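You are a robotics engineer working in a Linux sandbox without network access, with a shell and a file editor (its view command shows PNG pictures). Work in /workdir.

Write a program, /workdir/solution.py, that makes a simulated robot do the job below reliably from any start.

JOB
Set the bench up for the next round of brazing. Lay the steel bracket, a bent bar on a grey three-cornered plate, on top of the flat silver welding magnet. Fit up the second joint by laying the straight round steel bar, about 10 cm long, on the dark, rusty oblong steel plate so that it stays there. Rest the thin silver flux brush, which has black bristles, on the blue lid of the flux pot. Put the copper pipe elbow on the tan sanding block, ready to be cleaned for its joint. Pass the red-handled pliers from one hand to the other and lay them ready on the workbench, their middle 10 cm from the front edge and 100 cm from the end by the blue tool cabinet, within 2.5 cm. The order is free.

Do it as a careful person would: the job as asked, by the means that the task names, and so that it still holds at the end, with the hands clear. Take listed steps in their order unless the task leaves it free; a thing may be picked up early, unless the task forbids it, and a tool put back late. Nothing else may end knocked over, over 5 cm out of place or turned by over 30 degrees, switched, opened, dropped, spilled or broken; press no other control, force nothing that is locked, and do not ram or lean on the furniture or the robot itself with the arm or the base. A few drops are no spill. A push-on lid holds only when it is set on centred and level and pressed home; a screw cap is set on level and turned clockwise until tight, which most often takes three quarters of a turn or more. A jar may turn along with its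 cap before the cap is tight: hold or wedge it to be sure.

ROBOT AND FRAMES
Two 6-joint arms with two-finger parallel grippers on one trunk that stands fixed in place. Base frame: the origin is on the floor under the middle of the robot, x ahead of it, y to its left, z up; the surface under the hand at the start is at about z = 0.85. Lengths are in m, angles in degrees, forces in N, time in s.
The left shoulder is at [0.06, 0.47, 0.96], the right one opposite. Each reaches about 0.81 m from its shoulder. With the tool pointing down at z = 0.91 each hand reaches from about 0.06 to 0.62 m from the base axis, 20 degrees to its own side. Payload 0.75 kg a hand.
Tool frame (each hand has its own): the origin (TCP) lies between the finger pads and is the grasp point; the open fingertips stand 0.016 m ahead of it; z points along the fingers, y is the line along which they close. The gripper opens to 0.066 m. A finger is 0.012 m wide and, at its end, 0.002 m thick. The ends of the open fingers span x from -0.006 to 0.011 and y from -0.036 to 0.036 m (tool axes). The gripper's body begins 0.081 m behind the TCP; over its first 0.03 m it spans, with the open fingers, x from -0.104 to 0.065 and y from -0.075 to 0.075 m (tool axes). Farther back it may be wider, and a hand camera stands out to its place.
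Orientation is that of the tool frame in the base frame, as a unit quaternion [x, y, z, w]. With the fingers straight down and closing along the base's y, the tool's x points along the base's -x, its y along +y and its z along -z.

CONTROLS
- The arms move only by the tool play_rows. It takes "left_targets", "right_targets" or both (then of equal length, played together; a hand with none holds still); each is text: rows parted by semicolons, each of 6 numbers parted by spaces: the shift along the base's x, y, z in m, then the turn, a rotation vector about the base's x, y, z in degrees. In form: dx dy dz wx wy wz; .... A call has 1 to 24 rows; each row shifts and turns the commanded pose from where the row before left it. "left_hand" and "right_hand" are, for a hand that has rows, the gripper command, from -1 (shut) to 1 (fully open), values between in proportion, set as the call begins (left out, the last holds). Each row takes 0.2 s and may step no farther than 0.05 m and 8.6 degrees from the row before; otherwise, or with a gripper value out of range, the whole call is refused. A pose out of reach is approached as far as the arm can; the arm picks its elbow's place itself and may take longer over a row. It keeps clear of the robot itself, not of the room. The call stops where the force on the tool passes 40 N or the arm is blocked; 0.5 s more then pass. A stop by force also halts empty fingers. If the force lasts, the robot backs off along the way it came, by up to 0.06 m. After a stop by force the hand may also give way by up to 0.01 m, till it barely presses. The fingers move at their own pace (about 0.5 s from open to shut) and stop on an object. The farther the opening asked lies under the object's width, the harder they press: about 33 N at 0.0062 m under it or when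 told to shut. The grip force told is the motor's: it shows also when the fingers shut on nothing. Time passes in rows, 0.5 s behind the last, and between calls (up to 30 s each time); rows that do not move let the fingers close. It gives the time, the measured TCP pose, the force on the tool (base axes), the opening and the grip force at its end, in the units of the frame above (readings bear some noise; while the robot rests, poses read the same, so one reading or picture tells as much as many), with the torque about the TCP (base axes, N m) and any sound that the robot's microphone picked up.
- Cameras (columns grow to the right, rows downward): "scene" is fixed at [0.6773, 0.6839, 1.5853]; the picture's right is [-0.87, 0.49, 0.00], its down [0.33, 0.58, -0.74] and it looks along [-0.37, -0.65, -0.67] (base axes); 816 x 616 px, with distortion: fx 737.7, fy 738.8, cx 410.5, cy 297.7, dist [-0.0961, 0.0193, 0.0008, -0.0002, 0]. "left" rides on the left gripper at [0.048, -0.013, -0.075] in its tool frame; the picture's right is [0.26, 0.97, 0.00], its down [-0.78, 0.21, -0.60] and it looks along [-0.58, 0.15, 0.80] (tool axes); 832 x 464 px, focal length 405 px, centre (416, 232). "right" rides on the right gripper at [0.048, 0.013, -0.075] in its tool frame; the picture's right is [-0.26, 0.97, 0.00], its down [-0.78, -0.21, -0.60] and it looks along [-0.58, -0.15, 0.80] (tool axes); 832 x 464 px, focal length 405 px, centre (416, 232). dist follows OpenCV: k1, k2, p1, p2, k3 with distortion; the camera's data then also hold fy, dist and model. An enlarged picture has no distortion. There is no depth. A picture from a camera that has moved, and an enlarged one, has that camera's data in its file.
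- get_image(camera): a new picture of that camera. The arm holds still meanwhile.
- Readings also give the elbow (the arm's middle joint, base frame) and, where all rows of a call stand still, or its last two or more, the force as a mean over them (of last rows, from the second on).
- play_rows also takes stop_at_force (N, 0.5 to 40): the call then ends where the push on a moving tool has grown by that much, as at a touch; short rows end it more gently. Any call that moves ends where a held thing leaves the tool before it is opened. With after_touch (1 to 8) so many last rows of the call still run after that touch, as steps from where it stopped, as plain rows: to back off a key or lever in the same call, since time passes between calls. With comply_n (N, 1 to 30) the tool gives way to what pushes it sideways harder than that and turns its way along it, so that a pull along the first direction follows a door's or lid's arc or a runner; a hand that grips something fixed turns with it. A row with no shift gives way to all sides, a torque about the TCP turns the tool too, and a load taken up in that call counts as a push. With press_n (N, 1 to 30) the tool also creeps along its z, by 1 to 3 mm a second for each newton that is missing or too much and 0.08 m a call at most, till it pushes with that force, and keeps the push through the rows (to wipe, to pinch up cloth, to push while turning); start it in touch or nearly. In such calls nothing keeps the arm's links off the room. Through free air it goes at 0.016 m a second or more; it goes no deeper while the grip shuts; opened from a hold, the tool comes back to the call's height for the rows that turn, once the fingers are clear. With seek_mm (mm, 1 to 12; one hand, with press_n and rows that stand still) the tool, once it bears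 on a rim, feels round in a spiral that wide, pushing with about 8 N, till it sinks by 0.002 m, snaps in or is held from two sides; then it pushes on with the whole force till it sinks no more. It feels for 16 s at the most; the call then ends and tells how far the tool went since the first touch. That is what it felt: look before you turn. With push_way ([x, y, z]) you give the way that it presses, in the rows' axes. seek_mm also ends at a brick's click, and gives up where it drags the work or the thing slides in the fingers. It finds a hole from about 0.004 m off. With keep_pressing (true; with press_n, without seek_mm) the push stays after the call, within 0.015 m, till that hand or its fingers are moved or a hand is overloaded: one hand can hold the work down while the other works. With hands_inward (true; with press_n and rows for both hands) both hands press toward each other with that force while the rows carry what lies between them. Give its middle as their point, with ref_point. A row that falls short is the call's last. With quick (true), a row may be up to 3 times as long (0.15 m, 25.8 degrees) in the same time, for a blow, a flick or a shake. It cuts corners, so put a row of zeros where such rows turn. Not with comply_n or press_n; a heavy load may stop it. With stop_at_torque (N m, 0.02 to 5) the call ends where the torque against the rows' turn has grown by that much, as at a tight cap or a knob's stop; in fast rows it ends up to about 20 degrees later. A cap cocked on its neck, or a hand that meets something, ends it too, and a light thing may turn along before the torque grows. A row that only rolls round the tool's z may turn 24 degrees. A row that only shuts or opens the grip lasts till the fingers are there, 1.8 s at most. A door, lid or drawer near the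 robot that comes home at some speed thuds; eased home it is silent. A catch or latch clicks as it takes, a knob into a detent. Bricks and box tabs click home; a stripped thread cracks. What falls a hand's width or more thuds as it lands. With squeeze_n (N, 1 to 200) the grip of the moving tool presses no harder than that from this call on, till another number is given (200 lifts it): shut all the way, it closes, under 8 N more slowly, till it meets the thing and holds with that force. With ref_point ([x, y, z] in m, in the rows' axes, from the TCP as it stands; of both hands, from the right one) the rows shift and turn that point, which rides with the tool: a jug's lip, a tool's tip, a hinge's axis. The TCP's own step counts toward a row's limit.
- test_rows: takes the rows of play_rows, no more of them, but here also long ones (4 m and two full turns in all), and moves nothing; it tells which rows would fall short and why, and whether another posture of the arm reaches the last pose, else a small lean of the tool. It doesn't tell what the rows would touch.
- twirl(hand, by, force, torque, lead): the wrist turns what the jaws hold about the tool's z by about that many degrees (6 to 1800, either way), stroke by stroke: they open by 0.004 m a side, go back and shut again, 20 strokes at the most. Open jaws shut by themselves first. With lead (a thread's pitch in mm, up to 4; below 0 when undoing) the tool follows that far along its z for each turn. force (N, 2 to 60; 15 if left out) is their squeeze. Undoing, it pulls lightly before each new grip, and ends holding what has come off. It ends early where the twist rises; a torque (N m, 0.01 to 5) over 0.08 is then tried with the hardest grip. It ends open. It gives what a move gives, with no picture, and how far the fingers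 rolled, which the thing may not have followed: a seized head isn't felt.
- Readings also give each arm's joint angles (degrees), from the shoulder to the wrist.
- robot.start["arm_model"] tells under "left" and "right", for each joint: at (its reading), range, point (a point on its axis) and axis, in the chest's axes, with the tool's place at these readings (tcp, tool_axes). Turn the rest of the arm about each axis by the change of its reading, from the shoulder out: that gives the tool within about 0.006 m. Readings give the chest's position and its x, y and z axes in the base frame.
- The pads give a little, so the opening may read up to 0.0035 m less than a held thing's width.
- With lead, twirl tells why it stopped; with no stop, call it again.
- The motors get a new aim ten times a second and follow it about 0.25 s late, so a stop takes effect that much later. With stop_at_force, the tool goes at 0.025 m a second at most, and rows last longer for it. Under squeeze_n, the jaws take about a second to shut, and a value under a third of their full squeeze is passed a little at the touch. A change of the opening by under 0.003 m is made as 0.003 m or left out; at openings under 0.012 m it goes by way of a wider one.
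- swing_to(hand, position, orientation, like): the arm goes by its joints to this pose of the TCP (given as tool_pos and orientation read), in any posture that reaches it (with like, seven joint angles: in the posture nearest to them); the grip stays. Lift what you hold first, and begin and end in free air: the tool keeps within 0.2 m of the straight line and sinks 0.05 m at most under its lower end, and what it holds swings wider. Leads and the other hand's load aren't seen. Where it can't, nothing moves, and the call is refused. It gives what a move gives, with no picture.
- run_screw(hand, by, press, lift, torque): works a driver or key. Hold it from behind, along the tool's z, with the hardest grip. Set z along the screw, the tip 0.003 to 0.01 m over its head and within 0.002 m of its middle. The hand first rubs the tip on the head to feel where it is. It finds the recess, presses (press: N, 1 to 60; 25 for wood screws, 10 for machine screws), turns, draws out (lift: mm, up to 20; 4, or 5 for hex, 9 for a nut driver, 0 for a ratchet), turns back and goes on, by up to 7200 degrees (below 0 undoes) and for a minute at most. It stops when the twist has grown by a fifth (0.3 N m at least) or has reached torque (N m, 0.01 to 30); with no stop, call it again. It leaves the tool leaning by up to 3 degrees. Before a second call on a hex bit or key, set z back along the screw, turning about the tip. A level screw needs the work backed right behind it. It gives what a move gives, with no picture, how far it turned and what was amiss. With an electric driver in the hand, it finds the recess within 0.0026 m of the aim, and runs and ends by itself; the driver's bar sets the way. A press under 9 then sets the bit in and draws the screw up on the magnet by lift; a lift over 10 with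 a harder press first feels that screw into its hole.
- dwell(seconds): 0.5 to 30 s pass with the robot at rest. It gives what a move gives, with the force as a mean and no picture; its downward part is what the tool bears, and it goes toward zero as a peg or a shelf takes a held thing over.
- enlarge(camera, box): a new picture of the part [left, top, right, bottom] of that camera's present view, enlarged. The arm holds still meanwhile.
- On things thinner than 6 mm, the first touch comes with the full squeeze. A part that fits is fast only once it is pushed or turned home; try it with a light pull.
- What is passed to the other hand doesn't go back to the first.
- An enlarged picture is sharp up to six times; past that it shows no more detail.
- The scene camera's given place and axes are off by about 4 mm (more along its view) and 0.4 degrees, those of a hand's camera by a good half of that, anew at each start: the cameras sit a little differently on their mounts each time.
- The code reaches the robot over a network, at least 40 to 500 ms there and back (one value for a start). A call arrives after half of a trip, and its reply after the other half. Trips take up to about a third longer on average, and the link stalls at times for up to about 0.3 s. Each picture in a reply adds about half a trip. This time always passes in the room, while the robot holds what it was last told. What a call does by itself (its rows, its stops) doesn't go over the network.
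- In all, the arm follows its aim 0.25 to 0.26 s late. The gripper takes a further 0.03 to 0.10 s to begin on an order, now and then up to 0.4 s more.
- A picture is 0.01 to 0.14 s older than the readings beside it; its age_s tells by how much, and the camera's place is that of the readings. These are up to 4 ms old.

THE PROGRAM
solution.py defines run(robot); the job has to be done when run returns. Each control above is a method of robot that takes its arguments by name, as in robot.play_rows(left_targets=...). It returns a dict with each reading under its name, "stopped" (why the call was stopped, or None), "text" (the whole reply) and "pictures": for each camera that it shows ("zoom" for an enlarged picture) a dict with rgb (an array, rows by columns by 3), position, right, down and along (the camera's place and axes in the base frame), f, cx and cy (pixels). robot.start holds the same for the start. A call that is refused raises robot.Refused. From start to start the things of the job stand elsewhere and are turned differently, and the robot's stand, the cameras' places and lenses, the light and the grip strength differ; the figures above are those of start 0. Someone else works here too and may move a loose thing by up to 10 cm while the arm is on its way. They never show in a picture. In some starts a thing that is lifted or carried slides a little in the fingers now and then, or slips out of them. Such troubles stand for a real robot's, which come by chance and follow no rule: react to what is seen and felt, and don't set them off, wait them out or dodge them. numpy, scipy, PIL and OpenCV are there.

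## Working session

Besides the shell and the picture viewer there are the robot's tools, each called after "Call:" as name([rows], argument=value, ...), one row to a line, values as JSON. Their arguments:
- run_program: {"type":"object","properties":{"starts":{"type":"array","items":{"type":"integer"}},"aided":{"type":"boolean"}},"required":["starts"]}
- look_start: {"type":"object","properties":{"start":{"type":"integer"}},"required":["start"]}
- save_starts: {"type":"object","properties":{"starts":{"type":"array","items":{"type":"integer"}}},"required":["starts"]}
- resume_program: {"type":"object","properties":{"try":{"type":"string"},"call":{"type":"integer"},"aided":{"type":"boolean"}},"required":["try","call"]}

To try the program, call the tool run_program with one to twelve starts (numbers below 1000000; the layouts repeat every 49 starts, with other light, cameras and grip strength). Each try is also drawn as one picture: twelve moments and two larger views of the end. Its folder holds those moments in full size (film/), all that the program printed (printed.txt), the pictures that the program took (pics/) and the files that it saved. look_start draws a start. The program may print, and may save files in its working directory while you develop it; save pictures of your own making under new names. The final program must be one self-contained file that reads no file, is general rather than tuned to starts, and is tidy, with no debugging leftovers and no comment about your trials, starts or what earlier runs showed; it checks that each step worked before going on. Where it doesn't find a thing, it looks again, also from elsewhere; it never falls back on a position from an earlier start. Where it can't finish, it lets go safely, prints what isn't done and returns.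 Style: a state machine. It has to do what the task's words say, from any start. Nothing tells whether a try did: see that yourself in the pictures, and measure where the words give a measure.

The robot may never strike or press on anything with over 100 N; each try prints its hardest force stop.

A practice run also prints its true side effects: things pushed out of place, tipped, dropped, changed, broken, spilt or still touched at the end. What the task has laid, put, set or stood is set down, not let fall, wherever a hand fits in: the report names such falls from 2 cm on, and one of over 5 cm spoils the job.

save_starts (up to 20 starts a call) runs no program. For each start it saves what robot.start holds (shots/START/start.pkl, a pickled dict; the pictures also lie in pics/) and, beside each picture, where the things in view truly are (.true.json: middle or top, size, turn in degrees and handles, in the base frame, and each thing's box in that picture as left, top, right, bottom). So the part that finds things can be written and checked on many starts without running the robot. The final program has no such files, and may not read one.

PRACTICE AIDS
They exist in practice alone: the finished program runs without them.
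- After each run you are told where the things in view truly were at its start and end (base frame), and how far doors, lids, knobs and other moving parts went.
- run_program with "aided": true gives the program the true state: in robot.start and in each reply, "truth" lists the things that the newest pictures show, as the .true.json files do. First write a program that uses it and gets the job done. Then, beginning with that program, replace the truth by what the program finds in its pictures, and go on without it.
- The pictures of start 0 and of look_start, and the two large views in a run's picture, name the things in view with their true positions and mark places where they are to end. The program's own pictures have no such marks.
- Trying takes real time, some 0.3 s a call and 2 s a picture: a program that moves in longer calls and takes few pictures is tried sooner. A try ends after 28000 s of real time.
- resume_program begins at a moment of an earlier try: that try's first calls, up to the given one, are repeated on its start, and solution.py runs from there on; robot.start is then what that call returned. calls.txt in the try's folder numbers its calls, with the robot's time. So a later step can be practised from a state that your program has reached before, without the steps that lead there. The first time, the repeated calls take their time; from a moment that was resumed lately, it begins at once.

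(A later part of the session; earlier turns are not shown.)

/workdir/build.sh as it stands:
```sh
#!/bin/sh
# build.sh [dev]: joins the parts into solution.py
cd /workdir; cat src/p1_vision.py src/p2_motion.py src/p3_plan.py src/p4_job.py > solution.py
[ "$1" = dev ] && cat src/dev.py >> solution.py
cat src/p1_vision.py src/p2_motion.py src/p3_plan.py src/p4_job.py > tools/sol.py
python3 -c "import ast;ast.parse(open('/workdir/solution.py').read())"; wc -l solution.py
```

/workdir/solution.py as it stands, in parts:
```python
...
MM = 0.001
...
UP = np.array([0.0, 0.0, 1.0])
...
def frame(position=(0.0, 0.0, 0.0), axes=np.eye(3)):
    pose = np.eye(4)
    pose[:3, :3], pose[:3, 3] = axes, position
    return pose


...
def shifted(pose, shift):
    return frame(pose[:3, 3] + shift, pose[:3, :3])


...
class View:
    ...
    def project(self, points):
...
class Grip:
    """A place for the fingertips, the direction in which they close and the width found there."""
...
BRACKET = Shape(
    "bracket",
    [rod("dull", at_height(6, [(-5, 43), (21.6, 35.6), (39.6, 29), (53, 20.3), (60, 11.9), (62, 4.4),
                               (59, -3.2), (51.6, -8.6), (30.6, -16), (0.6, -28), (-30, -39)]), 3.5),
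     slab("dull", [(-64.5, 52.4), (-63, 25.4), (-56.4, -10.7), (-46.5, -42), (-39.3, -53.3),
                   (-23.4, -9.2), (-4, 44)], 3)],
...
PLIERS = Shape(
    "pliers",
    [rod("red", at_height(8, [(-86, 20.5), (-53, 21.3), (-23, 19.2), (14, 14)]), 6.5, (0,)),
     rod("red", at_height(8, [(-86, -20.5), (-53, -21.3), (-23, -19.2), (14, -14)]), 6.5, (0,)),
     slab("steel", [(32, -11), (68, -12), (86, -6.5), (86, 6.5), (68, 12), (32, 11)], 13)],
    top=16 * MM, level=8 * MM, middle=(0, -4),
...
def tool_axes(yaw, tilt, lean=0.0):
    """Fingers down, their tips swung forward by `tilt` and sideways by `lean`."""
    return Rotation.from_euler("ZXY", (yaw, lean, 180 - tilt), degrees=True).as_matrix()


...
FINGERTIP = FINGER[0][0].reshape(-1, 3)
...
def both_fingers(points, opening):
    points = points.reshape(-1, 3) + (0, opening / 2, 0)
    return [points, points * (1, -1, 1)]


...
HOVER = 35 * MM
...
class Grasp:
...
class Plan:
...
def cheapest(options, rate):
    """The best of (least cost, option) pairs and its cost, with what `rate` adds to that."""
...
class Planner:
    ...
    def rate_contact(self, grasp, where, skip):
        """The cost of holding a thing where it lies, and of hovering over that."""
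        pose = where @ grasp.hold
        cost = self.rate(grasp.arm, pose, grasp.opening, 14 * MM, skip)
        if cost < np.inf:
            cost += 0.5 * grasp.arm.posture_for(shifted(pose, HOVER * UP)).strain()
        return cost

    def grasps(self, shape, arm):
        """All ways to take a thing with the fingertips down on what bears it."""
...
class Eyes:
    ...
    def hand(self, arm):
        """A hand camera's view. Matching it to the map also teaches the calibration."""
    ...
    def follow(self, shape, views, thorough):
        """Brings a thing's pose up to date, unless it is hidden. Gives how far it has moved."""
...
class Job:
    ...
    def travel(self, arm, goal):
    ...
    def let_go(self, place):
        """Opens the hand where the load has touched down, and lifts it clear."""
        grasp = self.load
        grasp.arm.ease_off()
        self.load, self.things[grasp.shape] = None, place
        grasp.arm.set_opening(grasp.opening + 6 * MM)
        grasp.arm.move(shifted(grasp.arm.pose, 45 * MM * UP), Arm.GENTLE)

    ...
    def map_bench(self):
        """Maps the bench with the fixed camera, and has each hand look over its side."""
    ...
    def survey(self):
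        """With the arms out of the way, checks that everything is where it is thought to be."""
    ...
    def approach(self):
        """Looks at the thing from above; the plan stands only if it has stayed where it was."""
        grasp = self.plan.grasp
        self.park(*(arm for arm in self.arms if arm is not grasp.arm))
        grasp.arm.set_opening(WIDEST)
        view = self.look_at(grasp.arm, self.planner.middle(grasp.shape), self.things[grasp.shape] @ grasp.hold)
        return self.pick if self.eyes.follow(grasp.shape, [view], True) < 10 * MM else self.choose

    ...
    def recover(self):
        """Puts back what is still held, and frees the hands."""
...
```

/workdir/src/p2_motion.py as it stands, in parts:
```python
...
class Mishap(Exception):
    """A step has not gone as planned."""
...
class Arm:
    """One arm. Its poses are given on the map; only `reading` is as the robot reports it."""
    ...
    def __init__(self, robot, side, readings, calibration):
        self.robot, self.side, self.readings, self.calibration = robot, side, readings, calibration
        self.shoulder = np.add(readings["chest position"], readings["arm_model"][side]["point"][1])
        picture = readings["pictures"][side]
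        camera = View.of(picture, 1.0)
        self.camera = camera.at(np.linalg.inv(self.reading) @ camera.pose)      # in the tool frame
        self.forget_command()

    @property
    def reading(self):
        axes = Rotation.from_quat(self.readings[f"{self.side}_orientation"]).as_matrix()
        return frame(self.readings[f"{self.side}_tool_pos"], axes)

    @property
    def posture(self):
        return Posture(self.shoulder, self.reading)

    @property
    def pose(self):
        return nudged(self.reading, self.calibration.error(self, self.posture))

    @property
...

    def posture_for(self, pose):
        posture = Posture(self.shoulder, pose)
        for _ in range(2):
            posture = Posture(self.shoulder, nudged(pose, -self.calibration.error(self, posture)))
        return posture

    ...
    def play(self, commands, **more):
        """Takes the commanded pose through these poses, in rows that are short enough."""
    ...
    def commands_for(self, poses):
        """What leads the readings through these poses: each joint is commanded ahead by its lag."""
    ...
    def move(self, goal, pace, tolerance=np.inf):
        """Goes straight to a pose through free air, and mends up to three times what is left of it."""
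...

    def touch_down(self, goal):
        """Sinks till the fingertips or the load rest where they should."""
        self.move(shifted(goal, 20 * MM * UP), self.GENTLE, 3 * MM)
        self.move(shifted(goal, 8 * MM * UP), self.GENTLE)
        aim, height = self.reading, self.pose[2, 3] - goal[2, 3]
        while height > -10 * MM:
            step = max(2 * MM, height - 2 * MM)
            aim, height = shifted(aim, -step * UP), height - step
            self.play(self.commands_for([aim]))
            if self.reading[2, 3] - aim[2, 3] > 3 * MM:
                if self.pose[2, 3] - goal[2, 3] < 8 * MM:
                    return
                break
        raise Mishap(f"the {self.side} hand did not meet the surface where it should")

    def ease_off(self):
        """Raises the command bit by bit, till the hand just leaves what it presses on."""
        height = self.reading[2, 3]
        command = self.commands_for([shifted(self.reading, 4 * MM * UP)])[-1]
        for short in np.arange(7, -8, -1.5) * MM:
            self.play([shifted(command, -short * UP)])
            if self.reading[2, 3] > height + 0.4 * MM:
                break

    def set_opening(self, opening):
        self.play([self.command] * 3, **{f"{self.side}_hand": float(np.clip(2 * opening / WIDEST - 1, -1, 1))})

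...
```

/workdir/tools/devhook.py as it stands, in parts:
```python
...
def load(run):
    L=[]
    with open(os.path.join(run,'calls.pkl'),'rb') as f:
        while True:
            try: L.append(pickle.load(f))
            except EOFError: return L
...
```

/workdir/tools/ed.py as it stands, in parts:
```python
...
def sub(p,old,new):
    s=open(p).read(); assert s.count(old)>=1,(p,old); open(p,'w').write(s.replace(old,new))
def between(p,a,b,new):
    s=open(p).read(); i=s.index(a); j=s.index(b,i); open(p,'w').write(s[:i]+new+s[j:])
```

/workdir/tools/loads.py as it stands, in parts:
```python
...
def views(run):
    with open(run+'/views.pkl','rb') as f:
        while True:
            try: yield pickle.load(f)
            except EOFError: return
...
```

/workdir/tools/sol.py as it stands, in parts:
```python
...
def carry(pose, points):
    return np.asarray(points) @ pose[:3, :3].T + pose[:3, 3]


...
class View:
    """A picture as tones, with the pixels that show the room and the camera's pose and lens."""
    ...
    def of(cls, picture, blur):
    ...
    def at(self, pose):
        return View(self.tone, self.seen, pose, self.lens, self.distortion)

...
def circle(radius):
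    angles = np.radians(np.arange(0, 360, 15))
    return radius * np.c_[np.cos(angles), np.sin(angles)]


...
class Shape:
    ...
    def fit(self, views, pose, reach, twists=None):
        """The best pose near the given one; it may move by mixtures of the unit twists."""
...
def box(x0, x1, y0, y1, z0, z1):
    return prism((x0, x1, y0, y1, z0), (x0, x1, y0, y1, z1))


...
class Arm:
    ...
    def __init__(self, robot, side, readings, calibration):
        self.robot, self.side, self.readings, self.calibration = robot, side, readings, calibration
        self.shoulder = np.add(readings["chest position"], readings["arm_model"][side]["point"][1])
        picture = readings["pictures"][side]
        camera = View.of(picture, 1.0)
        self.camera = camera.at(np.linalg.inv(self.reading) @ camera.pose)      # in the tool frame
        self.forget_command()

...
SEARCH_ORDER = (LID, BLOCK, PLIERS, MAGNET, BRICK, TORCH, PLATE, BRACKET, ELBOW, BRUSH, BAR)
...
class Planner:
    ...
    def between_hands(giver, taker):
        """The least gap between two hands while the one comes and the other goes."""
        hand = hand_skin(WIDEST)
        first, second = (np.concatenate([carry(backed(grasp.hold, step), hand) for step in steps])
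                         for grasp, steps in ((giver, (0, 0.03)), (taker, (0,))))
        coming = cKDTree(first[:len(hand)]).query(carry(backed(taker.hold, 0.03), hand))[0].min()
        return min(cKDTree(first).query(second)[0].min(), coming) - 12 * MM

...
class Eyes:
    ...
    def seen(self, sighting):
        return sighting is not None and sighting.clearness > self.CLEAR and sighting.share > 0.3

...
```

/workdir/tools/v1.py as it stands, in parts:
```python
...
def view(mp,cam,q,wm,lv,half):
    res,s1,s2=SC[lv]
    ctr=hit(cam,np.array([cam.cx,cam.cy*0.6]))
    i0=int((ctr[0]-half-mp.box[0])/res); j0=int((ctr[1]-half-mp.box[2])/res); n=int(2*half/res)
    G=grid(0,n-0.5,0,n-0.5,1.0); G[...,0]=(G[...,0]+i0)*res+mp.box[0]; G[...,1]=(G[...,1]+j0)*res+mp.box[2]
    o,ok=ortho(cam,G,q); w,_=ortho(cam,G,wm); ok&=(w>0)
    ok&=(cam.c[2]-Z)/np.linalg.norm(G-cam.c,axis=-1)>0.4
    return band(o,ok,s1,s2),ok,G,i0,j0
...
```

```bash
cd /workdir && python3 - <<'E'
import sys; sys.path.insert(0,'tools')
from ed import *
between(M,"    def touch_down(self, goal):","    def ease_off(self):",'''    def touch_down(self, goal):
        """Sinks till the fingertips or the load rest where they should."""
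        self.move(shifted(goal, 20 * MM * UP), self.GENTLE, 3 * MM)
        self.move(shifted(goal, 9 * MM * UP), self.GENTLE)
        aim, height, free = self.reading, self.pose[2, 3] - goal[2, 3], self.push
        least = np.clip(np.linalg.norm((goal[:3, 3] - self.shoulder)[:2]) / 200, MM, 2 * MM)
        while height > -14 * MM:
            step = max(least, height - 4 * MM)
            aim, height = shifted(aim, -step * UP), height - step
            self.play(self.commands_for([aim]))
            short = self.reading[2, 3] - aim[2, 3]
            if short > 3 * MM or (short > 0.8 * MM and self.push > max(free, 6) + 6):
                if self.pose[2, 3] - goal[2, 3] < 9 * MM:
                    return
                break
        raise Mishap(f"the {self.side} hand did not meet the surface where it should")

''')
sub(M,'''    def posture_for(self, pose):''','''    @property
    def push(self):
        """The upward force on the tool, with the joints' friction."""
        return self.readings[f"{self.side}_contact_force"][2]

    def posture_for(self, pose):''')
E
cat tools/ed.py; grep -n "def ease_off" src/p2_motion.py
cat > src/exp_grips.py <<'E'


# ---- dev hook ----
import sys as _sys
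_sys.path.insert(0, '/workdir/tools')
import devhook as _devhook
TESTS = [(BRACKET, Grip((-38.5, 5), -5, 45, 66), 0), (BRACKET, Grip((-38.5, -3), -5, 40, 62), 0), (BRACKET, Grip((-38.5, 12), -5, 48, 66), 0),
         (BRACKET, Grip((-38.5, 5), -5, 45, 66), 12), (BRACKET, Grip((6, 40), 75, 7, 24), 0),
         (PLIERS, Grip((-22, 0), 90, 50, 66), 34), (PLIERS, Grip((22, 0), 90, 36, 60), 34), (PLIERS, Grip((34, 0), 90, 24, 50), 34),
         (PLIERS, Grip((8, 0), 90, 42, 66), 34), (PLIERS, Grip((-34, 0), 90, 53, 66), 34)]
def _exp(robot):
    job = Job(robot); job.map_bench()
    def tilt(sh):
        t = [t for t in robot.enlarge(camera='scene', box=[int(v) for v in np.r_[c - (60, 45), c + (60, 45)]])['truth'] if sh.name in t['name'] and 'centre' in t]
        return t and (t[0]['tilt'], t[0]['yaw'], t[0]['centre'])
    for sh, grip, tl in TESTS:
        try:
            sh.grips = [grip]
            for _ in range(3):
                gs = [g for arm in job.arms for g in job.planner.grasps(sh, arm) if abs(abs(np.degrees(np.arctan2(-g.hold[2, 0], -g.hold[2, 2]))) - tl) < 1]
                g, cost = cheapest([(g.cost, g) for g in gs], lambda g: job.planner.rate_contact(g, job.things[sh], (sh,)))
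                if g is None: raise Mishap('no grasp')
                job.plan = Plan(g, job.things[sh], 0)
                if job.approach() == job.pick: break
            arm = g.arm
            arm.set_opening(g.opening)
            job.travel(arm, shifted(job.things[sh] @ g.hold, HOVER * UP))
            job.eyes.follow(sh, [job.eyes.hand(arm)], False)
            where = job.things[sh]; c = job.eyes.wide.project(where[:3, 3] + .03 * UP)
            arm.touch_down(where @ g.hold); arm.set_opening(0); w = arm.width
            a = tilt(sh)
            arm.move(shifted(where @ g.hold, 0.02 * UP), Arm.GENTLE); b = tilt(sh)
            if arm.width > 3 * MM and b and b[0] < 8:
                arm.move(shifted(where @ g.hold, 0.045 * UP), Arm.GENTLE)
                arm.move(shifted(where @ g.hold, (-0.04, 0, 0.06)), Arm.CAREFUL); arm.move(shifted(where @ g.hold, 0.045 * UP), Arm.CAREFUL)
                robot.dwell(seconds=8)
            d = tilt(sh); job.eyes.hand(arm)
            print(sh.name, grip.point, tl, arm.side, 'w %.1f %.1f' % (w * 1e3, arm.width * 1e3), arm.readings[arm.side + '_grasp_force'], a, b, d)
            job.load = g; arm.touch_down(where @ g.hold); job.let_go(where)
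        except Mishap as m:
            print(sh.name, grip.point, tl, 'MISHAP', m); job.load = None; job.recover(); job.survey()
def run(robot):
    _devhook.run(globals(), _exp, robot)
E
./build.sh; cat src/exp_grips.py >> solution.py
```

```text
V,M,P,J=['/workdir/src/'+x for x in('p1_vision.py','p2_motion.py','p3_plan.py','p4_job.py')]
def sub(p,old,new):
    s=open(p).read(); assert s.count(old)>=1,(p,old); open(p,'w').write(s.replace(old,new))
def between(p,a,b,new):
    s=open(p).read(); i=s.index(a); j=s.index(b,i); open(p,'w').write(s[:i]+new+s[j:])
353:    def ease_off(self):
1688 solution.py
```

Call:
run_program(starts=[5], aided=true)

```text
start 5: the program ran to its end; ended at 370 s after 292 calls; force stops 0; side effects: none; picture: runs/012_start5/film.png
truly, at the start (base frame, m): brazed steel bracket middle [0.266, -0.101, 0.855], turned -123.0 degrees; welding magnet top top [0.44, -0.088, 0.871], turned -120.0 degrees; round steel bar middle [0.376, 0.179, 0.853], turned -22.0 degrees; rusty steel plate middle [0.432, 0.319, 0.851], turned 86.0 degrees; flux brush middle [0.255, 0.057, 0.854], turned -34.0 degrees; flux pot lid middle [0.38, 0.072, 0.893], turned -90.0 degrees; copper elbow middle [0.522, 0.215, 0.862], turned -52.0 degrees; sanding block middle [0.492, 0.046, 0.865], turned -165.0 degrees; pliers middle [0.455, -0.313, 0.858], turned 0.0 degrees; workbench top top [0.6, -0.1, 0.85], turned -90.0 degrees; flux pot middle [0.38, 0.072, 0.873], turned -90.0 degrees; welding magnet middle [0.444, -0.091, 0.861], turned -90.0 degrees; short bar offcut middle [0.595, 0.137, 0.853], turned -28.0 degrees; steel strip middle [0.617, 0.262, 0.915], turned -96.0 degrees; steel strip middle [0.615, 0.357, 0.915],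 turned -85.0 degrees; fire brick middle [0.64, 0.312, 0.882], turned -86.0 degrees
truly, at the end (base frame, m): brazed steel bracket middle [0.358, -0.166, 0.856], turned -128.0 degrees; welding magnet top top [0.448, -0.088, 0.871], turned -117.0 degrees; round steel bar middle [0.376, 0.179, 0.853], turned -22.0 degrees; rusty steel plate middle [0.432, 0.319, 0.851], turned 86.0 degrees; flux brush middle [0.255, 0.057, 0.854], turned -34.0 degrees; flux pot lid middle [0.38, 0.072, 0.893], turned -90.0 degrees; copper elbow middle [0.522, 0.215, 0.862], turned -52.0 degrees; sanding block middle [0.492, 0.046, 0.865], turned -165.0 degrees; pliers middle [0.43, -0.316, 0.858], turned 3.0 degrees; workbench top top [0.6, -0.1, 0.85], turned -90.0 degrees; welding magnet middle [0.452, -0.091, 0.861], turned -87.0 degrees; gas cylinder middle [0.67, -0.5, 0.988], turned 18.0 degrees; flux pot middle [0.38, 0.072, 0.873], turned -90.0 degrees; gas knob middle [0.658, -0.463, 1.18], turned to 0.0 degrees (shut 0.0, open 180.0); gas torch head middle [0.686, -0.55, 1.207], turned 18.0 degrees
truly, parts that move: gas knob turns from 0 (shut) to 180 (open) degrees: 0 at the start, 0 to 0 on the way, 0 at the end
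bracket (-38.5, 5) 0 MISHAP the right arm stopped: stopped in row 6 (right hand): the held thing left the tool; the commanded pose is now the measured one
bracket (-38.5, -3) 0 MISHAP the right arm stopped: stopped in row 6 (right hand): the held thing left the tool; the commanded pose is now the measured one
bracket (-38.5, 12) 0 MISHAP the right arm stopped: stopped in row 5 (right hand): the held thing left the tool; the commanded pose is now the measured one
bracket (-38.5, 5) 12 MISHAP no grasp
bracket (6, 40) 0 right w 5.6 5.6 20.1 (1, -128.0, [0.359, -0.167, 0.856]) (10, -128.0, [0.358, -0.169, 0.866]) (11, -128.0, [0.358, -0.169, 0.866])
pliers (-22, 0) 34 right w 53.0 52.7 19.7 (1, 0.0, [0.455, -0.313, 0.858]) (9, 1.0, [0.455, -0.311, 0.868]) (9, 1.0, [0.455, -0.311, 0.868])
pliers (22, 0) 34 right w 35.0 18.9 20.5 (2, 0.0, [0.451, -0.312, 0.86]) (14, 1.0, [0.437, -0.313, 0.878]) (14, 1.0, [0.437, -0.313, 0.878])
pliers (34, 0) 34 right w 27.6 20.1 19.6 (3, 3.0, [0.434, -0.313, 0.86]) (5, 4.0, [0.43, -0.315, 0.878]) (6, 4.0, [0.43, -0.316, 0.908])
pliers (8, 0) 34 right w 47.4 47.4 19.7 (1, 1.0, [0.43, -0.32, 0.858]) (0, 1.0, [0.428, -0.316, 0.873]) (2, 2.0, [0.43, -0.319, 0.903])
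pliers (-34, 0) 34 right w 54.2 54.2 20.0 (1, 2.0, [0.429, -0.316, 0.858]) (1, 3.0, [0.43, -0.316, 0.873]) (1, 3.0, [0.431, -0.315, 0.902])
```

```bash
cd /workdir && grep -v "reg doubt\|learn\|again\|search\|==" runs/012_start5/log.txt | cut -c1-130 | head -60; python3 tools/calls.py runs/012_start5 24 36 | cut -c1-190
```

```text
13|  edge 0.19999999999999998
17| front 0.19999999999999998
21|  follow bracket moved 2.2 (264.4 -104.0 0.0 y-123)
24|  follow bracket moved 1.1 (265.0 -103.5 0.0 y-123)
30|  touch r off -1.6 0.8 1.8 / 0.4 0.2 0.1 F [0.7, 2.7, 13.1] calls 6
31|  grip r 0 -> 27.6 20.4
33| !! MISHAP the right arm stopped: stopped in row 6 (right hand): the held thing left the tool; the commanded pose is now the me
52|  follow bracket moved 2.3 (292.2 -121.0 0.0 y-118)
55|  follow bracket moved 1.0 (293.1 -121.0 0.0 y-118)
61|  touch r off 0.5 0.5 1.8 / 0.0 0.2 -0.3 F [3.2, 5.8, 16.2] calls 6
62|  grip r 0 -> 27.0 19.3
66| !! MISHAP the right arm stopped: stopped in row 6 (right hand): the held thing left the tool; the commanded pose is now the me
75|  follow bracket moved 8.3 (308.6 -140.1 0.0 y-123)
78|  follow bracket moved 2.1 (309.3 -139.5 0.0 y-124)
84|  touch r off -0.8 0.8 2.3 / 0.1 0.2 -0.6 F [0.3, -1.2, 14.3] calls 6
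85|  grip r 0 -> 26.7 20.0
87| !! MISHAP the right arm stopped: stopped in row 5 (right hand): the held thing left the tool; the commanded pose is now the me
102| !! MISHAP no grasp
107|  follow bracket moved 1.6 (359.1 -166.7 0.0 y-131)
110|  follow bracket moved 2.7 (359.4 -167.8 0.0 y-130)
116|  touch r off 0.9 -1.2 2.2 / -0.0 -0.3 0.2 F [-0.5, -0.1, 13.6] calls 6
117|  grip r 0 -> 5.6 19.9
128|  touch r off -0.7 1.2 2.4 / 0.4 -0.7 -0.0 F [1.9, 1.1, 15.9] calls 6
135|  follow pliers moved 2.1 (456.2 -307.8 0.0 y0)
138|  follow pliers moved 2.6 (458.3 -307.8 0.0 y0)
144|  touch r off -0.2 0.6 2.5 / 0.3 0.0 -0.7 F [6.4, -0.3, 14.0] calls 6
145|  grip r 0 -> 53.0 20.1
157|  touch r off 0.7 0.3 2.4 / 0.2 0.0 -0.5 F [-4.2, -0.8, 9.7] calls 7
164|  follow pliers moved 4.0 (456.1 -306.8 0.0 y1)
168|  follow pliers moved 2.1 (458.1 -306.5 0.0 y1)
174|  touch r off 1.0 -0.4 2.3 / 0.1 -0.1 0.0 F [4.6, -0.2, 10.7] calls 6
175|  grip r 0 -> 35.0 19.7
189|  touch r off 0.4 0.5 2.3 / 0.1 -0.3 0.0 F [10.0, 1.1, 11.9] calls 9
195|  follow pliers moved 21.9 (439.2 -306.5 0.0 y3)
198|  follow pliers moved 1.2 (440.2 -306.7 0.0 y3)
201|  follow pliers moved 1.2 (440.7 -306.8 0.0 y3)
207|  touch r off -0.7 0.6 2.5 / 0.1 0.1 0.3 F [14.5, 3.8, 15.3] calls 6
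208|  grip r 0 -> 27.6 19.8
223|  touch r off 0.7 -0.4 2.7 / -0.3 -0.4 0.3 F [11.5, 2.9, 10.8] calls 6
230|  follow pliers moved 12.8 (430.7 -312.8 0.0 y3)
233|  follow pliers moved 0.9 (431.3 -313.0 0.0 y2)
236|  follow pliers moved 1.1 (431.7 -313.0 0.0 y2)
242|  touch r off 2.3 -1.1 2.5 / -0.0 -0.2 0.1 F [11.5, 3.2, 13.1] calls 6
243|  grip r 0 -> 47.4 20.1
258|  touch r off -0.7 2.8 2.6 / 0.4 0.3 -0.3 F [9.1, 0.8, 12.5] calls 6
264|  follow pliers moved 5.2 (428.0 -309.8 0.0 y2)
267|  follow pliers moved 1.4 (428.9 -310.1 0.0 y2)
273|  touch r off -0.9 1.6 3.1 / 0.7 0.1 -0.4 F [3.1, 1.9, 12.1] calls 6
274|  grip r 0 -> 54.2 20.5
289|  touch r off 0.5 -1.5 2.8 / 0.1 -0.1 0.1 F [-2.6, -1.1, 9.5] calls 6
24 get_image right
25 r n5 ask -2 -4 -20 got -0.6 -0.1 -16.1 z34.0 lag 0 0 0 ql -0.1 -0.1 0.1 0.2 -0.3 -0.3 F -0 2 6 sp 0.474/0.473 w66.0 
26 r n3 ask -2 3 -10 got -1.0 1.5 -11.4 z22.6 lag -1 2 1 ql 0.2 -0.0 -0.2 0.2 0.1 -0.5 F 3 2 5 sp 0.471/0.472 w66.0 
27 r n1 ask 0 0 -4 got -0.6 0.9 -3.6 z19.0 lag -0 1 1 ql 0.0 -0.1 -0.0 0.2 0.0 -0.4 F 1 2 5 sp 0.471/0.471 w66.0 
28 r n2 ask 2 -1 -2 got 0.7 -0.7 -1.7 z17.3 lag 1 0 1 ql -0.2 -0.0 -0.1 0.2 -0.0 -0.2 F -0 3 5 sp 0.470/0.470 w66.0 
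29 r n1 ask 0 0 -2 got 0.1 0.0 -0.7 z16.6 lag 1 0 -1 ql -0.2 0.1 0.0 0.2 -0.2 -0.5 F -0 2 11 sp 0.470/0.470 w66.0 
30 r n1 ask 0 -0 -2 got 0.0 0.1 0.0 z16.6 lag 1 -0 -3 ql -0.2 0.3 0.1 0.1 -0.4 -0.4 F 1 3 13 sp 0.469/0.469 w66.0 
31 r n3 ask 0 0 0 got 0.1 -0.1 0.0 z16.6 lag 1 0 -3 ql -0.2 0.2 0.2 0.2 -0.5 -0.2 F -4 -5 10 sp 0.470/0.469 w27.6 
32 enlarge scene
33 r n6 ask 6 3 45 got 2.9 -1.6 17.8 z34.4 lag 0 0 0 ql 0.0 0.0 0.0 0.0 0.0 0.0 F 4 5 2 sp 0.476/0.476 w0.0 stopped in row 6 (right hand): the held thing left the tool; the commanded pose is
34 r n3 ask 0 0 0 got -0.3 0.5 -0.1 z34.3 lag 0 -1 0 ql 0.0 0.1 -0.1 -0.2 0.3 -0.0 F 3 6 2 sp 0.475/0.476 w20.1 
35 r n10 ask -0 1 56 got -1.5 -1.5 41.5 z75.8 lag 1 2 15 ql -0.0 -1.6 -0.4 -0.0 0.1 -0.1 F 1 1 -8 sp 0.488/0.489 w20.1 
36 r n1 ask -0 -0 8 got 0.5 0.5 6.8 z82.6 lag 1 1 16 ql 0.0 -1.8 -0.2 -0.0 0.1 -0.1 F 1 1 -9 sp 0.491/0.491 w20.1 
```

```bash
cd /workdir && cat > tools/rect.py <<'E'
"""rect.py out shape z box(x0 x1 y0 y1) run n ...: pictures laid out in a thing's own frame"""
import sys,pickle,numpy as np,cv2; sys.path.insert(0,'/workdir/tools')
from devhook import load
from sol import *
def views(run):
    with open(run+'/views.pkl','rb') as f:
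        while True:
            try: yield pickle.load(f)
            except EOFError: return
out,name,z=sys.argv[1],sys.argv[2],float(sys.argv[3]); x0,x1,y0,y1=map(float,sys.argv[4:8]); S=6
ims=[]
for run,n in zip(sys.argv[8::2],map(int,sys.argv[9::2])):
    L=load(run); V=list(views(run)); i=[k for k,v in enumerate(V) if v['n']==n][0]; v=V[i]
    pic=list(L[n][2]['pictures'].values())[0]; view=View.of(pic,1).at(v['pose'])
    sh=[s for s in SEARCH_ORDER if s.name==name][0]
    view.tone+=v['t00']-view.tone[5,5]; view.seen=np.unpackbits(v['seen'])[:view.seen.size].reshape(view.seen.shape).astype(np.float32)
    pose=sh.fit([view],v['things'][name],6*MM).pose
    X,Y=np.meshgrid(np.arange(x0,x1,1/S),np.arange(y1,y0,-1/S))
    px=view.project(carry(pose,np.dstack([X,Y,0*X+z])*MM)).astype(np.float32)-.5
    im=cv2.remap((255*(pic['rgb']/255.)**.7).astype(np.uint8)[...,::-1].copy(),px,None,cv2.INTER_CUBIC)
    for x in range(int(np.ceil(x0/10))*10,int(x1),10):
        for y in range(int(np.ceil(y0/10))*10,int(y1),10): cv2.circle(im,(int((x-x0)*S),int((y1-y)*S)),2 if x and y else 3,(0,255,0) if x and y else (0,0,255),-1)
    c=(view.position-pose[:3,3])@pose[:3,:3]*1000
    cv2.putText(im,'cam %d %d %d'%tuple(c),(5,20),0,.6,(0,255,255),1); ims.append(im)
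while len(ims)%2: ims.append(0*ims[0])
cv2.imwrite(out,np.vstack([np.hstack(ims[i:i+2]) for i in range(0,len(ims),2)]))
E
grep "follow bracket" runs/011_start{2,4,6,12}/log.txt | head -12; python3 tools/rect.py /tmp/m.png bracket 6 -75 70 -60 62 runs/012_start5 21 runs/012_start5 107 runs/012_start5 110 runs/012_start5 55
```

```text
runs/011_start2/log.txt:20|  follow bracket moved 7.3 (293.0 -37.5 0.0 y96)
runs/011_start2/log.txt:23|  follow bracket moved 1.3 (293.9 -37.9 0.0 y96)
runs/011_start2/log.txt:50|  follow bracket moved 2.4 (447.7 -57.3 21.0 y11)
runs/011_start4/log.txt:19|  follow bracket moved 2.3 (281.7 -236.1 0.0 y27)
runs/011_start4/log.txt:22|  follow bracket moved 2.7 (281.3 -237.4 0.0 y26)
runs/011_start4/log.txt:51|  follow bracket moved 7.7 (446.9 -223.0 21.0 y-100)
runs/011_start6/log.txt:21|  follow bracket moved 4.1 (352.2 -50.4 0.0 y-39)
runs/011_start6/log.txt:24|  follow bracket moved 4.3 (354.2 -52.1 0.0 y-40)
runs/011_start6/log.txt:53|  follow bracket moved 5.0 (622.0 -12.4 21.0 y-139)
runs/011_start12/log.txt:21|  follow bracket moved 2.8 (386.0 -272.0 0.0 y142)
runs/011_start12/log.txt:24|  follow bracket moved 4.9 (385.1 -271.1 0.0 y139)
runs/011_start12/log.txt:48|  follow bracket moved 3.4 (550.4 -207.3 21.0 y-102)
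```

View /tmp/m.png

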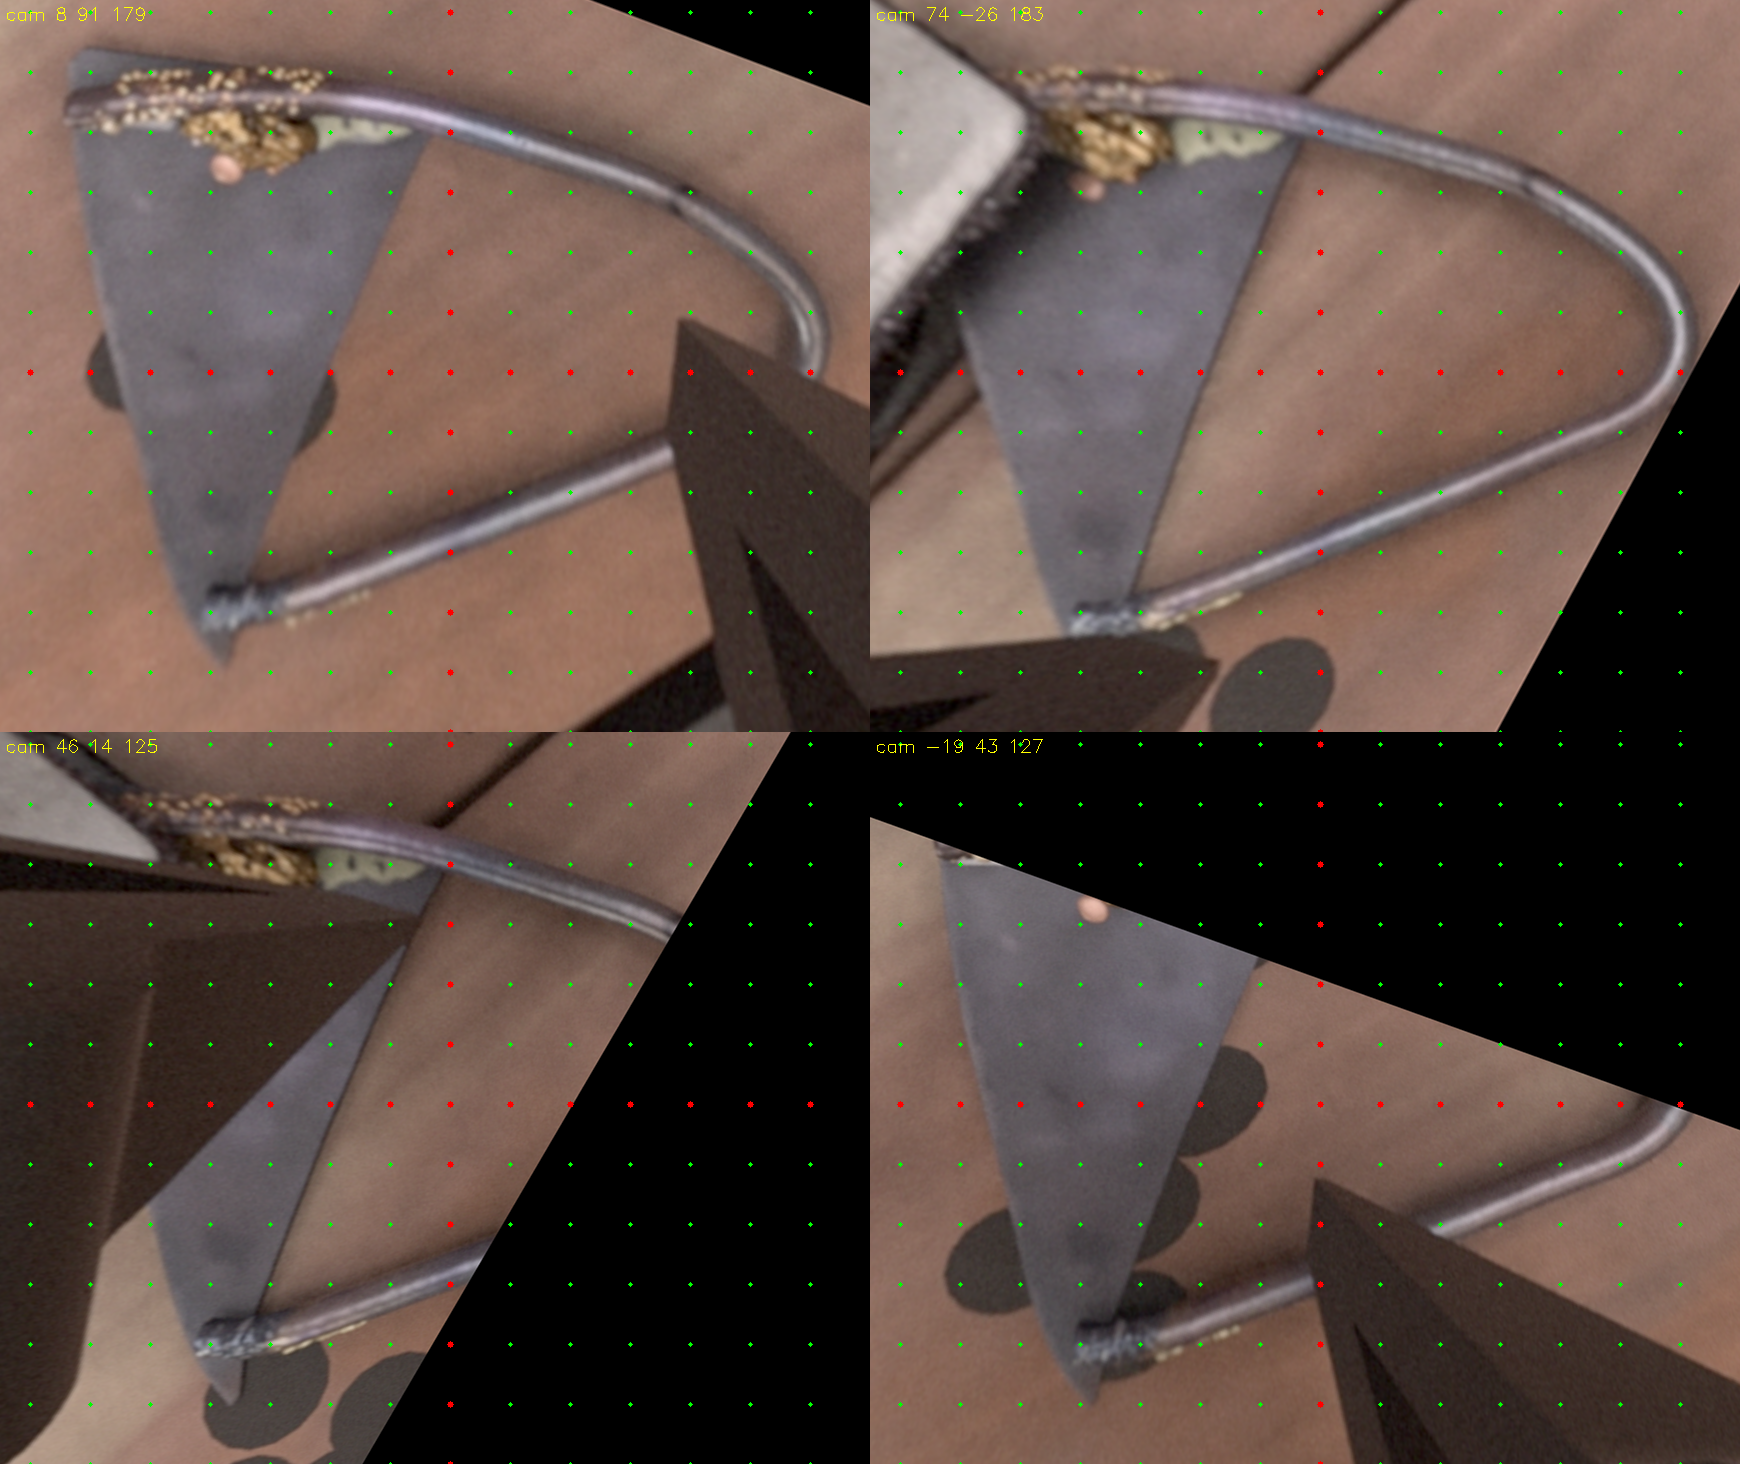

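```bash
cd /workdir && cat > src/exp_grips.py <<'E'


# ---- dev hook ----
import sys as _sys
_sys.path.insert(0, '/workdir/tools')
import devhook as _devhook
TESTS = [(BRACKET, Grip((-31, 42), 88, 14, 40), 0, 0, 0), (BRACKET, Grip((-22, 42), 86, 12, 36), 0, 0, 0), (BRACKET, Grip((-12, 43), 82, 7, 30), 0, 0, 0),
         (BRACKET, Grip((-31, 42), 88, 14, 36), 0, 15, 0), (BRACKET, Grip((-20, 43), 85, 8, 30), 0, 20, 0), (BRACKET, Grip((-54, 45), 90, 7, 30), 0, 0, 0),
         (BRACKET, Grip((8, 39.5), 75, 7, 24), 34, 0, 0), (BRACKET, Grip((8, 39.5), 75, 7, 24), 0, 0, 1)]
def _exp(robot):
    job = Job(robot); job.map_bench()
    def tilt(sh):
        t = [t for t in robot.enlarge(camera='scene', box=[int(v) for v in np.r_[c - (60, 45), c + (60, 45)]])['truth'] if sh.name in t['name'] and 'centre' in t]
        return t and (t[0]['tilt'], t[0]['yaw'], t[0]['centre'][2])
    def grasps(shape, grip, tl, ln):
        for arm, flip, s1, s2 in itertools.product(job.arms, (-90, 90), (1, -1), (1, -1)):
            axes = tool_axes(grip.closing + flip, tl * s1, ln * s2)
            if ln and axes[1, 2] > 0: continue
            height = -(np.concatenate(both_fingers(FINGERTIP, grip.width * MM)) @ axes[2]).min()
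            pad = np.r_[np.multiply(grip.point, MM), shape.level]
            yield Grasp(arm, shape, grip, grip.opening * MM, frame(pad + axes[:, 2] * (height - pad[2]) / axes[2, 2], axes), 0)
    for sh, grip, tl, ln, high in TESTS:
        try:
            sh.grips = [grip]
            for _ in range(3):
                g, cost = cheapest([(0, g) for g in grasps(sh, grip, tl, ln)], lambda g: job.planner.rate_contact(g, job.things[sh], (sh,)))
                if g is None: raise Mishap('no grasp')
                job.plan = Plan(g, job.things[sh], 0)
                if job.approach() == job.pick: break
            arm = g.arm
            arm.set_opening(g.opening)
            job.travel(arm, shifted(job.things[sh] @ g.hold, HOVER * UP))
            job.eyes.follow(sh, [job.eyes.hand(arm)], False)
            where = job.things[sh]; c = job.eyes.wide.project(where[:3, 3] + .03 * UP)
            arm.touch_down(where @ g.hold); arm.set_opening(0); w = arm.width; at = arm.pose; h = at[2, 3] - (where @ g.hold)[2, 3]
            out = [tilt(sh)]
            for z in (0.02, 0.04, 0.06, 0.085):
                arm.move(shifted(at, z * UP), Arm.GENTLE); out.append(tilt(sh))
                if out[-1] and out[-1][0] > 16 and not high: break
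            else:
                arm.move(shifted(at, (-0.04, 0, 0.1)), Arm.CAREFUL); arm.move(shifted(at, 0.085 * UP), Arm.CAREFUL); out.append(tilt(sh))
                robot.dwell(seconds=8); out.append(tilt(sh))
            job.eyes.hand(arm)
            print(sh.name, grip.point, tl, ln, 'h %.1f w %.1f %.1f' % (h * 1e3, w * 1e3, arm.width * 1e3), out)
            job.load = g; arm.touch_down(where @ g.hold); job.let_go(where)
        except Mishap as m:
            print(sh.name, grip.point, tl, ln, 'MISHAP', str(m)[:80], out); job.load = None; job.recover(); job.survey()
def run(robot):
    _devhook.run(globals(), _exp, robot)
E
./build.sh; cat src/exp_grips.py >> solution.py
```

```text
1688 solution.py
```

Call:
run_program(starts=[5], aided=true)

```text
start 5: the program ran to its end; ended at 384 s after 291 calls; force stops 0; side effects: none; picture: runs/013_start5/film.png
truly, at the start (base frame, m): brazed steel bracket middle [0.266, -0.101, 0.855], turned -123.0 degrees; welding magnet top top [0.44, -0.088, 0.871], turned -120.0 degrees; round steel bar middle [0.376, 0.179, 0.853], turned -22.0 degrees; rusty steel plate middle [0.432, 0.319, 0.851], turned 86.0 degrees; flux brush middle [0.255, 0.057, 0.854], turned -34.0 degrees; flux pot lid middle [0.38, 0.072, 0.893], turned -90.0 degrees; copper elbow middle [0.522, 0.215, 0.862], turned -52.0 degrees; sanding block middle [0.492, 0.046, 0.865], turned -165.0 degrees; pliers middle [0.455, -0.313, 0.858], turned 0.0 degrees; workbench top top [0.6, -0.1, 0.85], turned -90.0 degrees; flux pot middle [0.38, 0.072, 0.873], turned -90.0 degrees; welding magnet middle [0.444, -0.091, 0.861], turned -90.0 degrees; short bar offcut middle [0.595, 0.137, 0.853], turned -28.0 degrees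; steel strip middle [0.617, 0.262, 0.915], turned -96.0 degrees; steel strip middle [0.615, 0.357, 0.915], turned -85.0 degrees; fire brick middle [0.64, 0.312, 0.882], turned -86.0 degrees
truly, at the end (base frame, m): brazed steel bracket middle [0.281, -0.041, 0.855], turned -138.0 degrees; welding magnet top top [0.44, -0.088, 0.871], turned -120.0 degrees; round steel bar middle [0.376, 0.179, 0.853], turned -22.0 degrees; rusty steel plate middle [0.432, 0.319, 0.851], turned 86.0 degrees; flux brush middle [0.255, 0.057, 0.854], turned -34.0 degrees; flux pot lid middle [0.38, 0.072, 0.893], turned -90.0 degrees; copper elbow middle [0.522, 0.215, 0.862], turned -52.0 degrees; sanding block middle [0.492, 0.046, 0.865], turned -165.0 degrees; pliers middle [0.455, -0.313, 0.858], turned 0.0 degrees; workbench top top [0.6, -0.1, 0.85], turned -90.0 degrees; welding magnet middle [0.444, -0.091, 0.861], turned -90.0 degrees; flux pot middle [0.38, 0.072, 0.873], turned -90.0 degrees; short bar offcut middle [0.595, 0.137, 0.853], turned -28.0 degrees
truly, parts that move: gas knob turns from 0 (shut) to 180 (open) degrees: 0 at the start, 0 to 0 on the way, 0 at the end
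bracket (-31, 42) 0 0 h 3.8 w 15.5 15.2 [(3, -123.0, 0.857), (3, -125.0, 0.873), (3, -125.0, 0.895), (3, -125.0, 0.916), (2, -125.0, 0.939), (2, -125.0, 0.943), (2, -125.0, 0.943)]
bracket (-22, 42) 0 0 MISHAP the right arm stopped: stopped in row 5 (right hand): the held thing left the to [(2, -127.0, 0.856), (11, -136.0, 0.865)]
bracket (-12, 43) 0 0 h 3.3 w 5.6 5.6 [(0, -134.0, 0.855), (1, -134.0, 0.871), (1, -133.0, 0.895), (1, -133.0, 0.913), (1, -133.0, 0.938), (1, -134.0, 0.942), (1, -134.0, 0.942)]
bracket (-31, 42) 0 15 MISHAP the right arm stopped: stopped in row 4 (right hand): the held thing left the to [(3, -132.0, 0.856)]
bracket (-20, 43) 0 20 h 3.2 w 5.9 5.9 [(2, -129.0, 0.856), (11, -131.0, 0.863), (24, -135.0, 0.874)]
bracket (-20, 43) 0 20 MISHAP the right arm stopped: stopped in row 4 (right hand): the held thing left the to [(2, -129.0, 0.856), (11, -131.0, 0.863), (24, -135.0, 0.874)]
bracket (-54, 45) 0 0 h 3.6 w 5.6 5.6 [(4, -139.0, 0.857), (3, -139.0, 0.873), (3, -139.0, 0.897), (3, -139.0, 0.916), (3, -139.0, 0.94), (2, -139.0, 0.943), (2, -139.0, 0.943)]
bracket (8, 39.5) 34 0 h 1.1 w 5.6 5.6 [(0, -138.0, 0.855), (1, -138.0, 0.87), (2, -137.0, 0.893), (2, -137.0, 0.913), (2, -137.0, 0.937), (2, -137.0, 0.94), (2, -137.0, 0.94)]
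bracket (8, 39.5) 0 0 h 1.8 w 5.6 5.6 [(0, -138.0, 0.855), (0, -138.0, 0.873), (1, -138.0, 0.894), (1, -138.0, 0.914), (0, -138.0, 0.941), (1, -138.0, 0.942), (1, -138.0, 0.942)]
```

```bash
cd /workdir && python3 - <<'E'
import sys; sys.path.insert(0,'tools')
from sol import *
def grasp(x,flip,tilt):
    axes=tool_axes(90+flip,tilt); height=-(np.concatenate(both_fingers(FINGERTIP,.05))@axes[2]).min()
    pad=np.r_[x*MM,0,PLIERS.level]
    return Grasp(None,PLIERS,None,.066,frame(pad+axes[:,2]*(height-pad[2])/axes[2,2],axes),0)
# A on handle side leans to -x (fingers point +x): flip -90 with tilt>0 or flip +90 with tilt<0
T=[49,42,34,24,12,0,-12,-24,-34]
for sep in (40,48,60,74):
    print('sep',sep,'rows A tilt, cols B tilt',T)
    for ta in T:
        A=grasp(-34,-90 if ta>=0 else 90,ta); row=[]
        for tb in T:
            B=grasp(-34+sep,90 if tb>=0 else -90,tb)
            row.append(min(Planner.between_hands(A,B),Planner.between_hands(B,A))*1000)
        print('%4d'%ta,' '.join('%4.0f'%v for v in row))
print(grasp(0,-90,34).hold.round(3))
E
```

```text
sep 40 rows A tilt, cols B tilt [49, 42, 34, 24, 12, 0, -12, -24, -34]
  49   20   16   -3   -9  -11  -11   -3   13   13
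  42   16   -3   -7  -11  -11  -11   -7    7   12
  34   -3   -7   -9  -12  -12  -12   -9   -6    8
  24   -9  -11  -12  -12  -11  -10  -10  -10   -8
  12  -11  -11  -12  -11  -10  -11  -10  -10  -12
   0  -11  -11  -12  -10  -11  -12  -12   -7  -10
 -12   -3   -7   -9  -10  -10  -12  -10   -9  -11
 -24   13    7   -6  -10  -10   -7   -9  -10   -8
 -34   13   12    8   -8  -12  -10  -11   -8    5
sep 48 rows A tilt, cols B tilt [49, 42, 34, 24, 12, 0, -12, -24, -34]
  49   28   24    4   -7  -11  -11    5   21   21
  42   24    5   -6  -10  -11  -11  -10   14   20
  34    4   -6  -10  -11  -11  -12   -8   -5   15
  24   -7  -10  -11  -10  -11  -12   -9  -11   -9
  12  -11  -11  -11  -11  -10   -8  -11  -12  -11
   0  -11  -11  -12  -12   -8  -11   -9  -10  -11
 -12    5  -10   -8   -9  -11   -9   -9   -9   -8
 -24   21   14   -5  -11  -12  -10   -9   -6   -0
 -34   21   20   15   -9  -11  -11   -8   -0   13
sep 60 rows A tilt, cols B tilt [49, 42, 34, 24, 12, 0, -12, -24, -34]
  49   40   36   16   -4  -11  -12   17   33   33
  42   36   17   -3   -9  -11  -11   -2   25   32
  34   16   -3  -10  -11  -12  -10  -10    4   24
  24   -4   -9  -11  -11  -11  -11  -12  -10   -1
  12  -11  -11  -12  -11  -11  -11   -9   -9  -11
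   0  -12  -11  -10  -11  -11  -12   -9  -10  -11
 -12   17   -2  -10  -12   -9   -9  -10   -9   -5
 -24   33   25    4  -10   -9  -10   -9   -6   11
 -34   33   32   24   -1  -11  -11   -5   11   25
sep 74 rows A tilt, cols B tilt [49, 42, 34, 24, 12, 0, -12, -24, -34]
  49   54   50   29    9   -6  -11   31   47   47
  42   50   31   10   -9  -11  -11   12   38   46
  34   29   10  -11  -11  -10  -10   -8   17   36
  24    9   -9  -11  -10  -11  -11  -11   -7    9
  12   -6  -11  -10  -11  -10  -11  -11  -12   -9
   0  -11  -11  -10  -11  -11  -12   -9  -10  -11
 -12   31   12   -8  -11  -11   -9   -9   -5    8
 -24   47   38   17   -7  -12  -10   -5    8   25
 -34   47   46   36    9   -9  -11    8   25   39
[[-0.829  0.     0.559 -0.007]
 [ 0.     1.     0.     0.   ]
 [-0.559  0.    -0.829  0.018]
 [ 0.     0.     0.     1.   ]]
```

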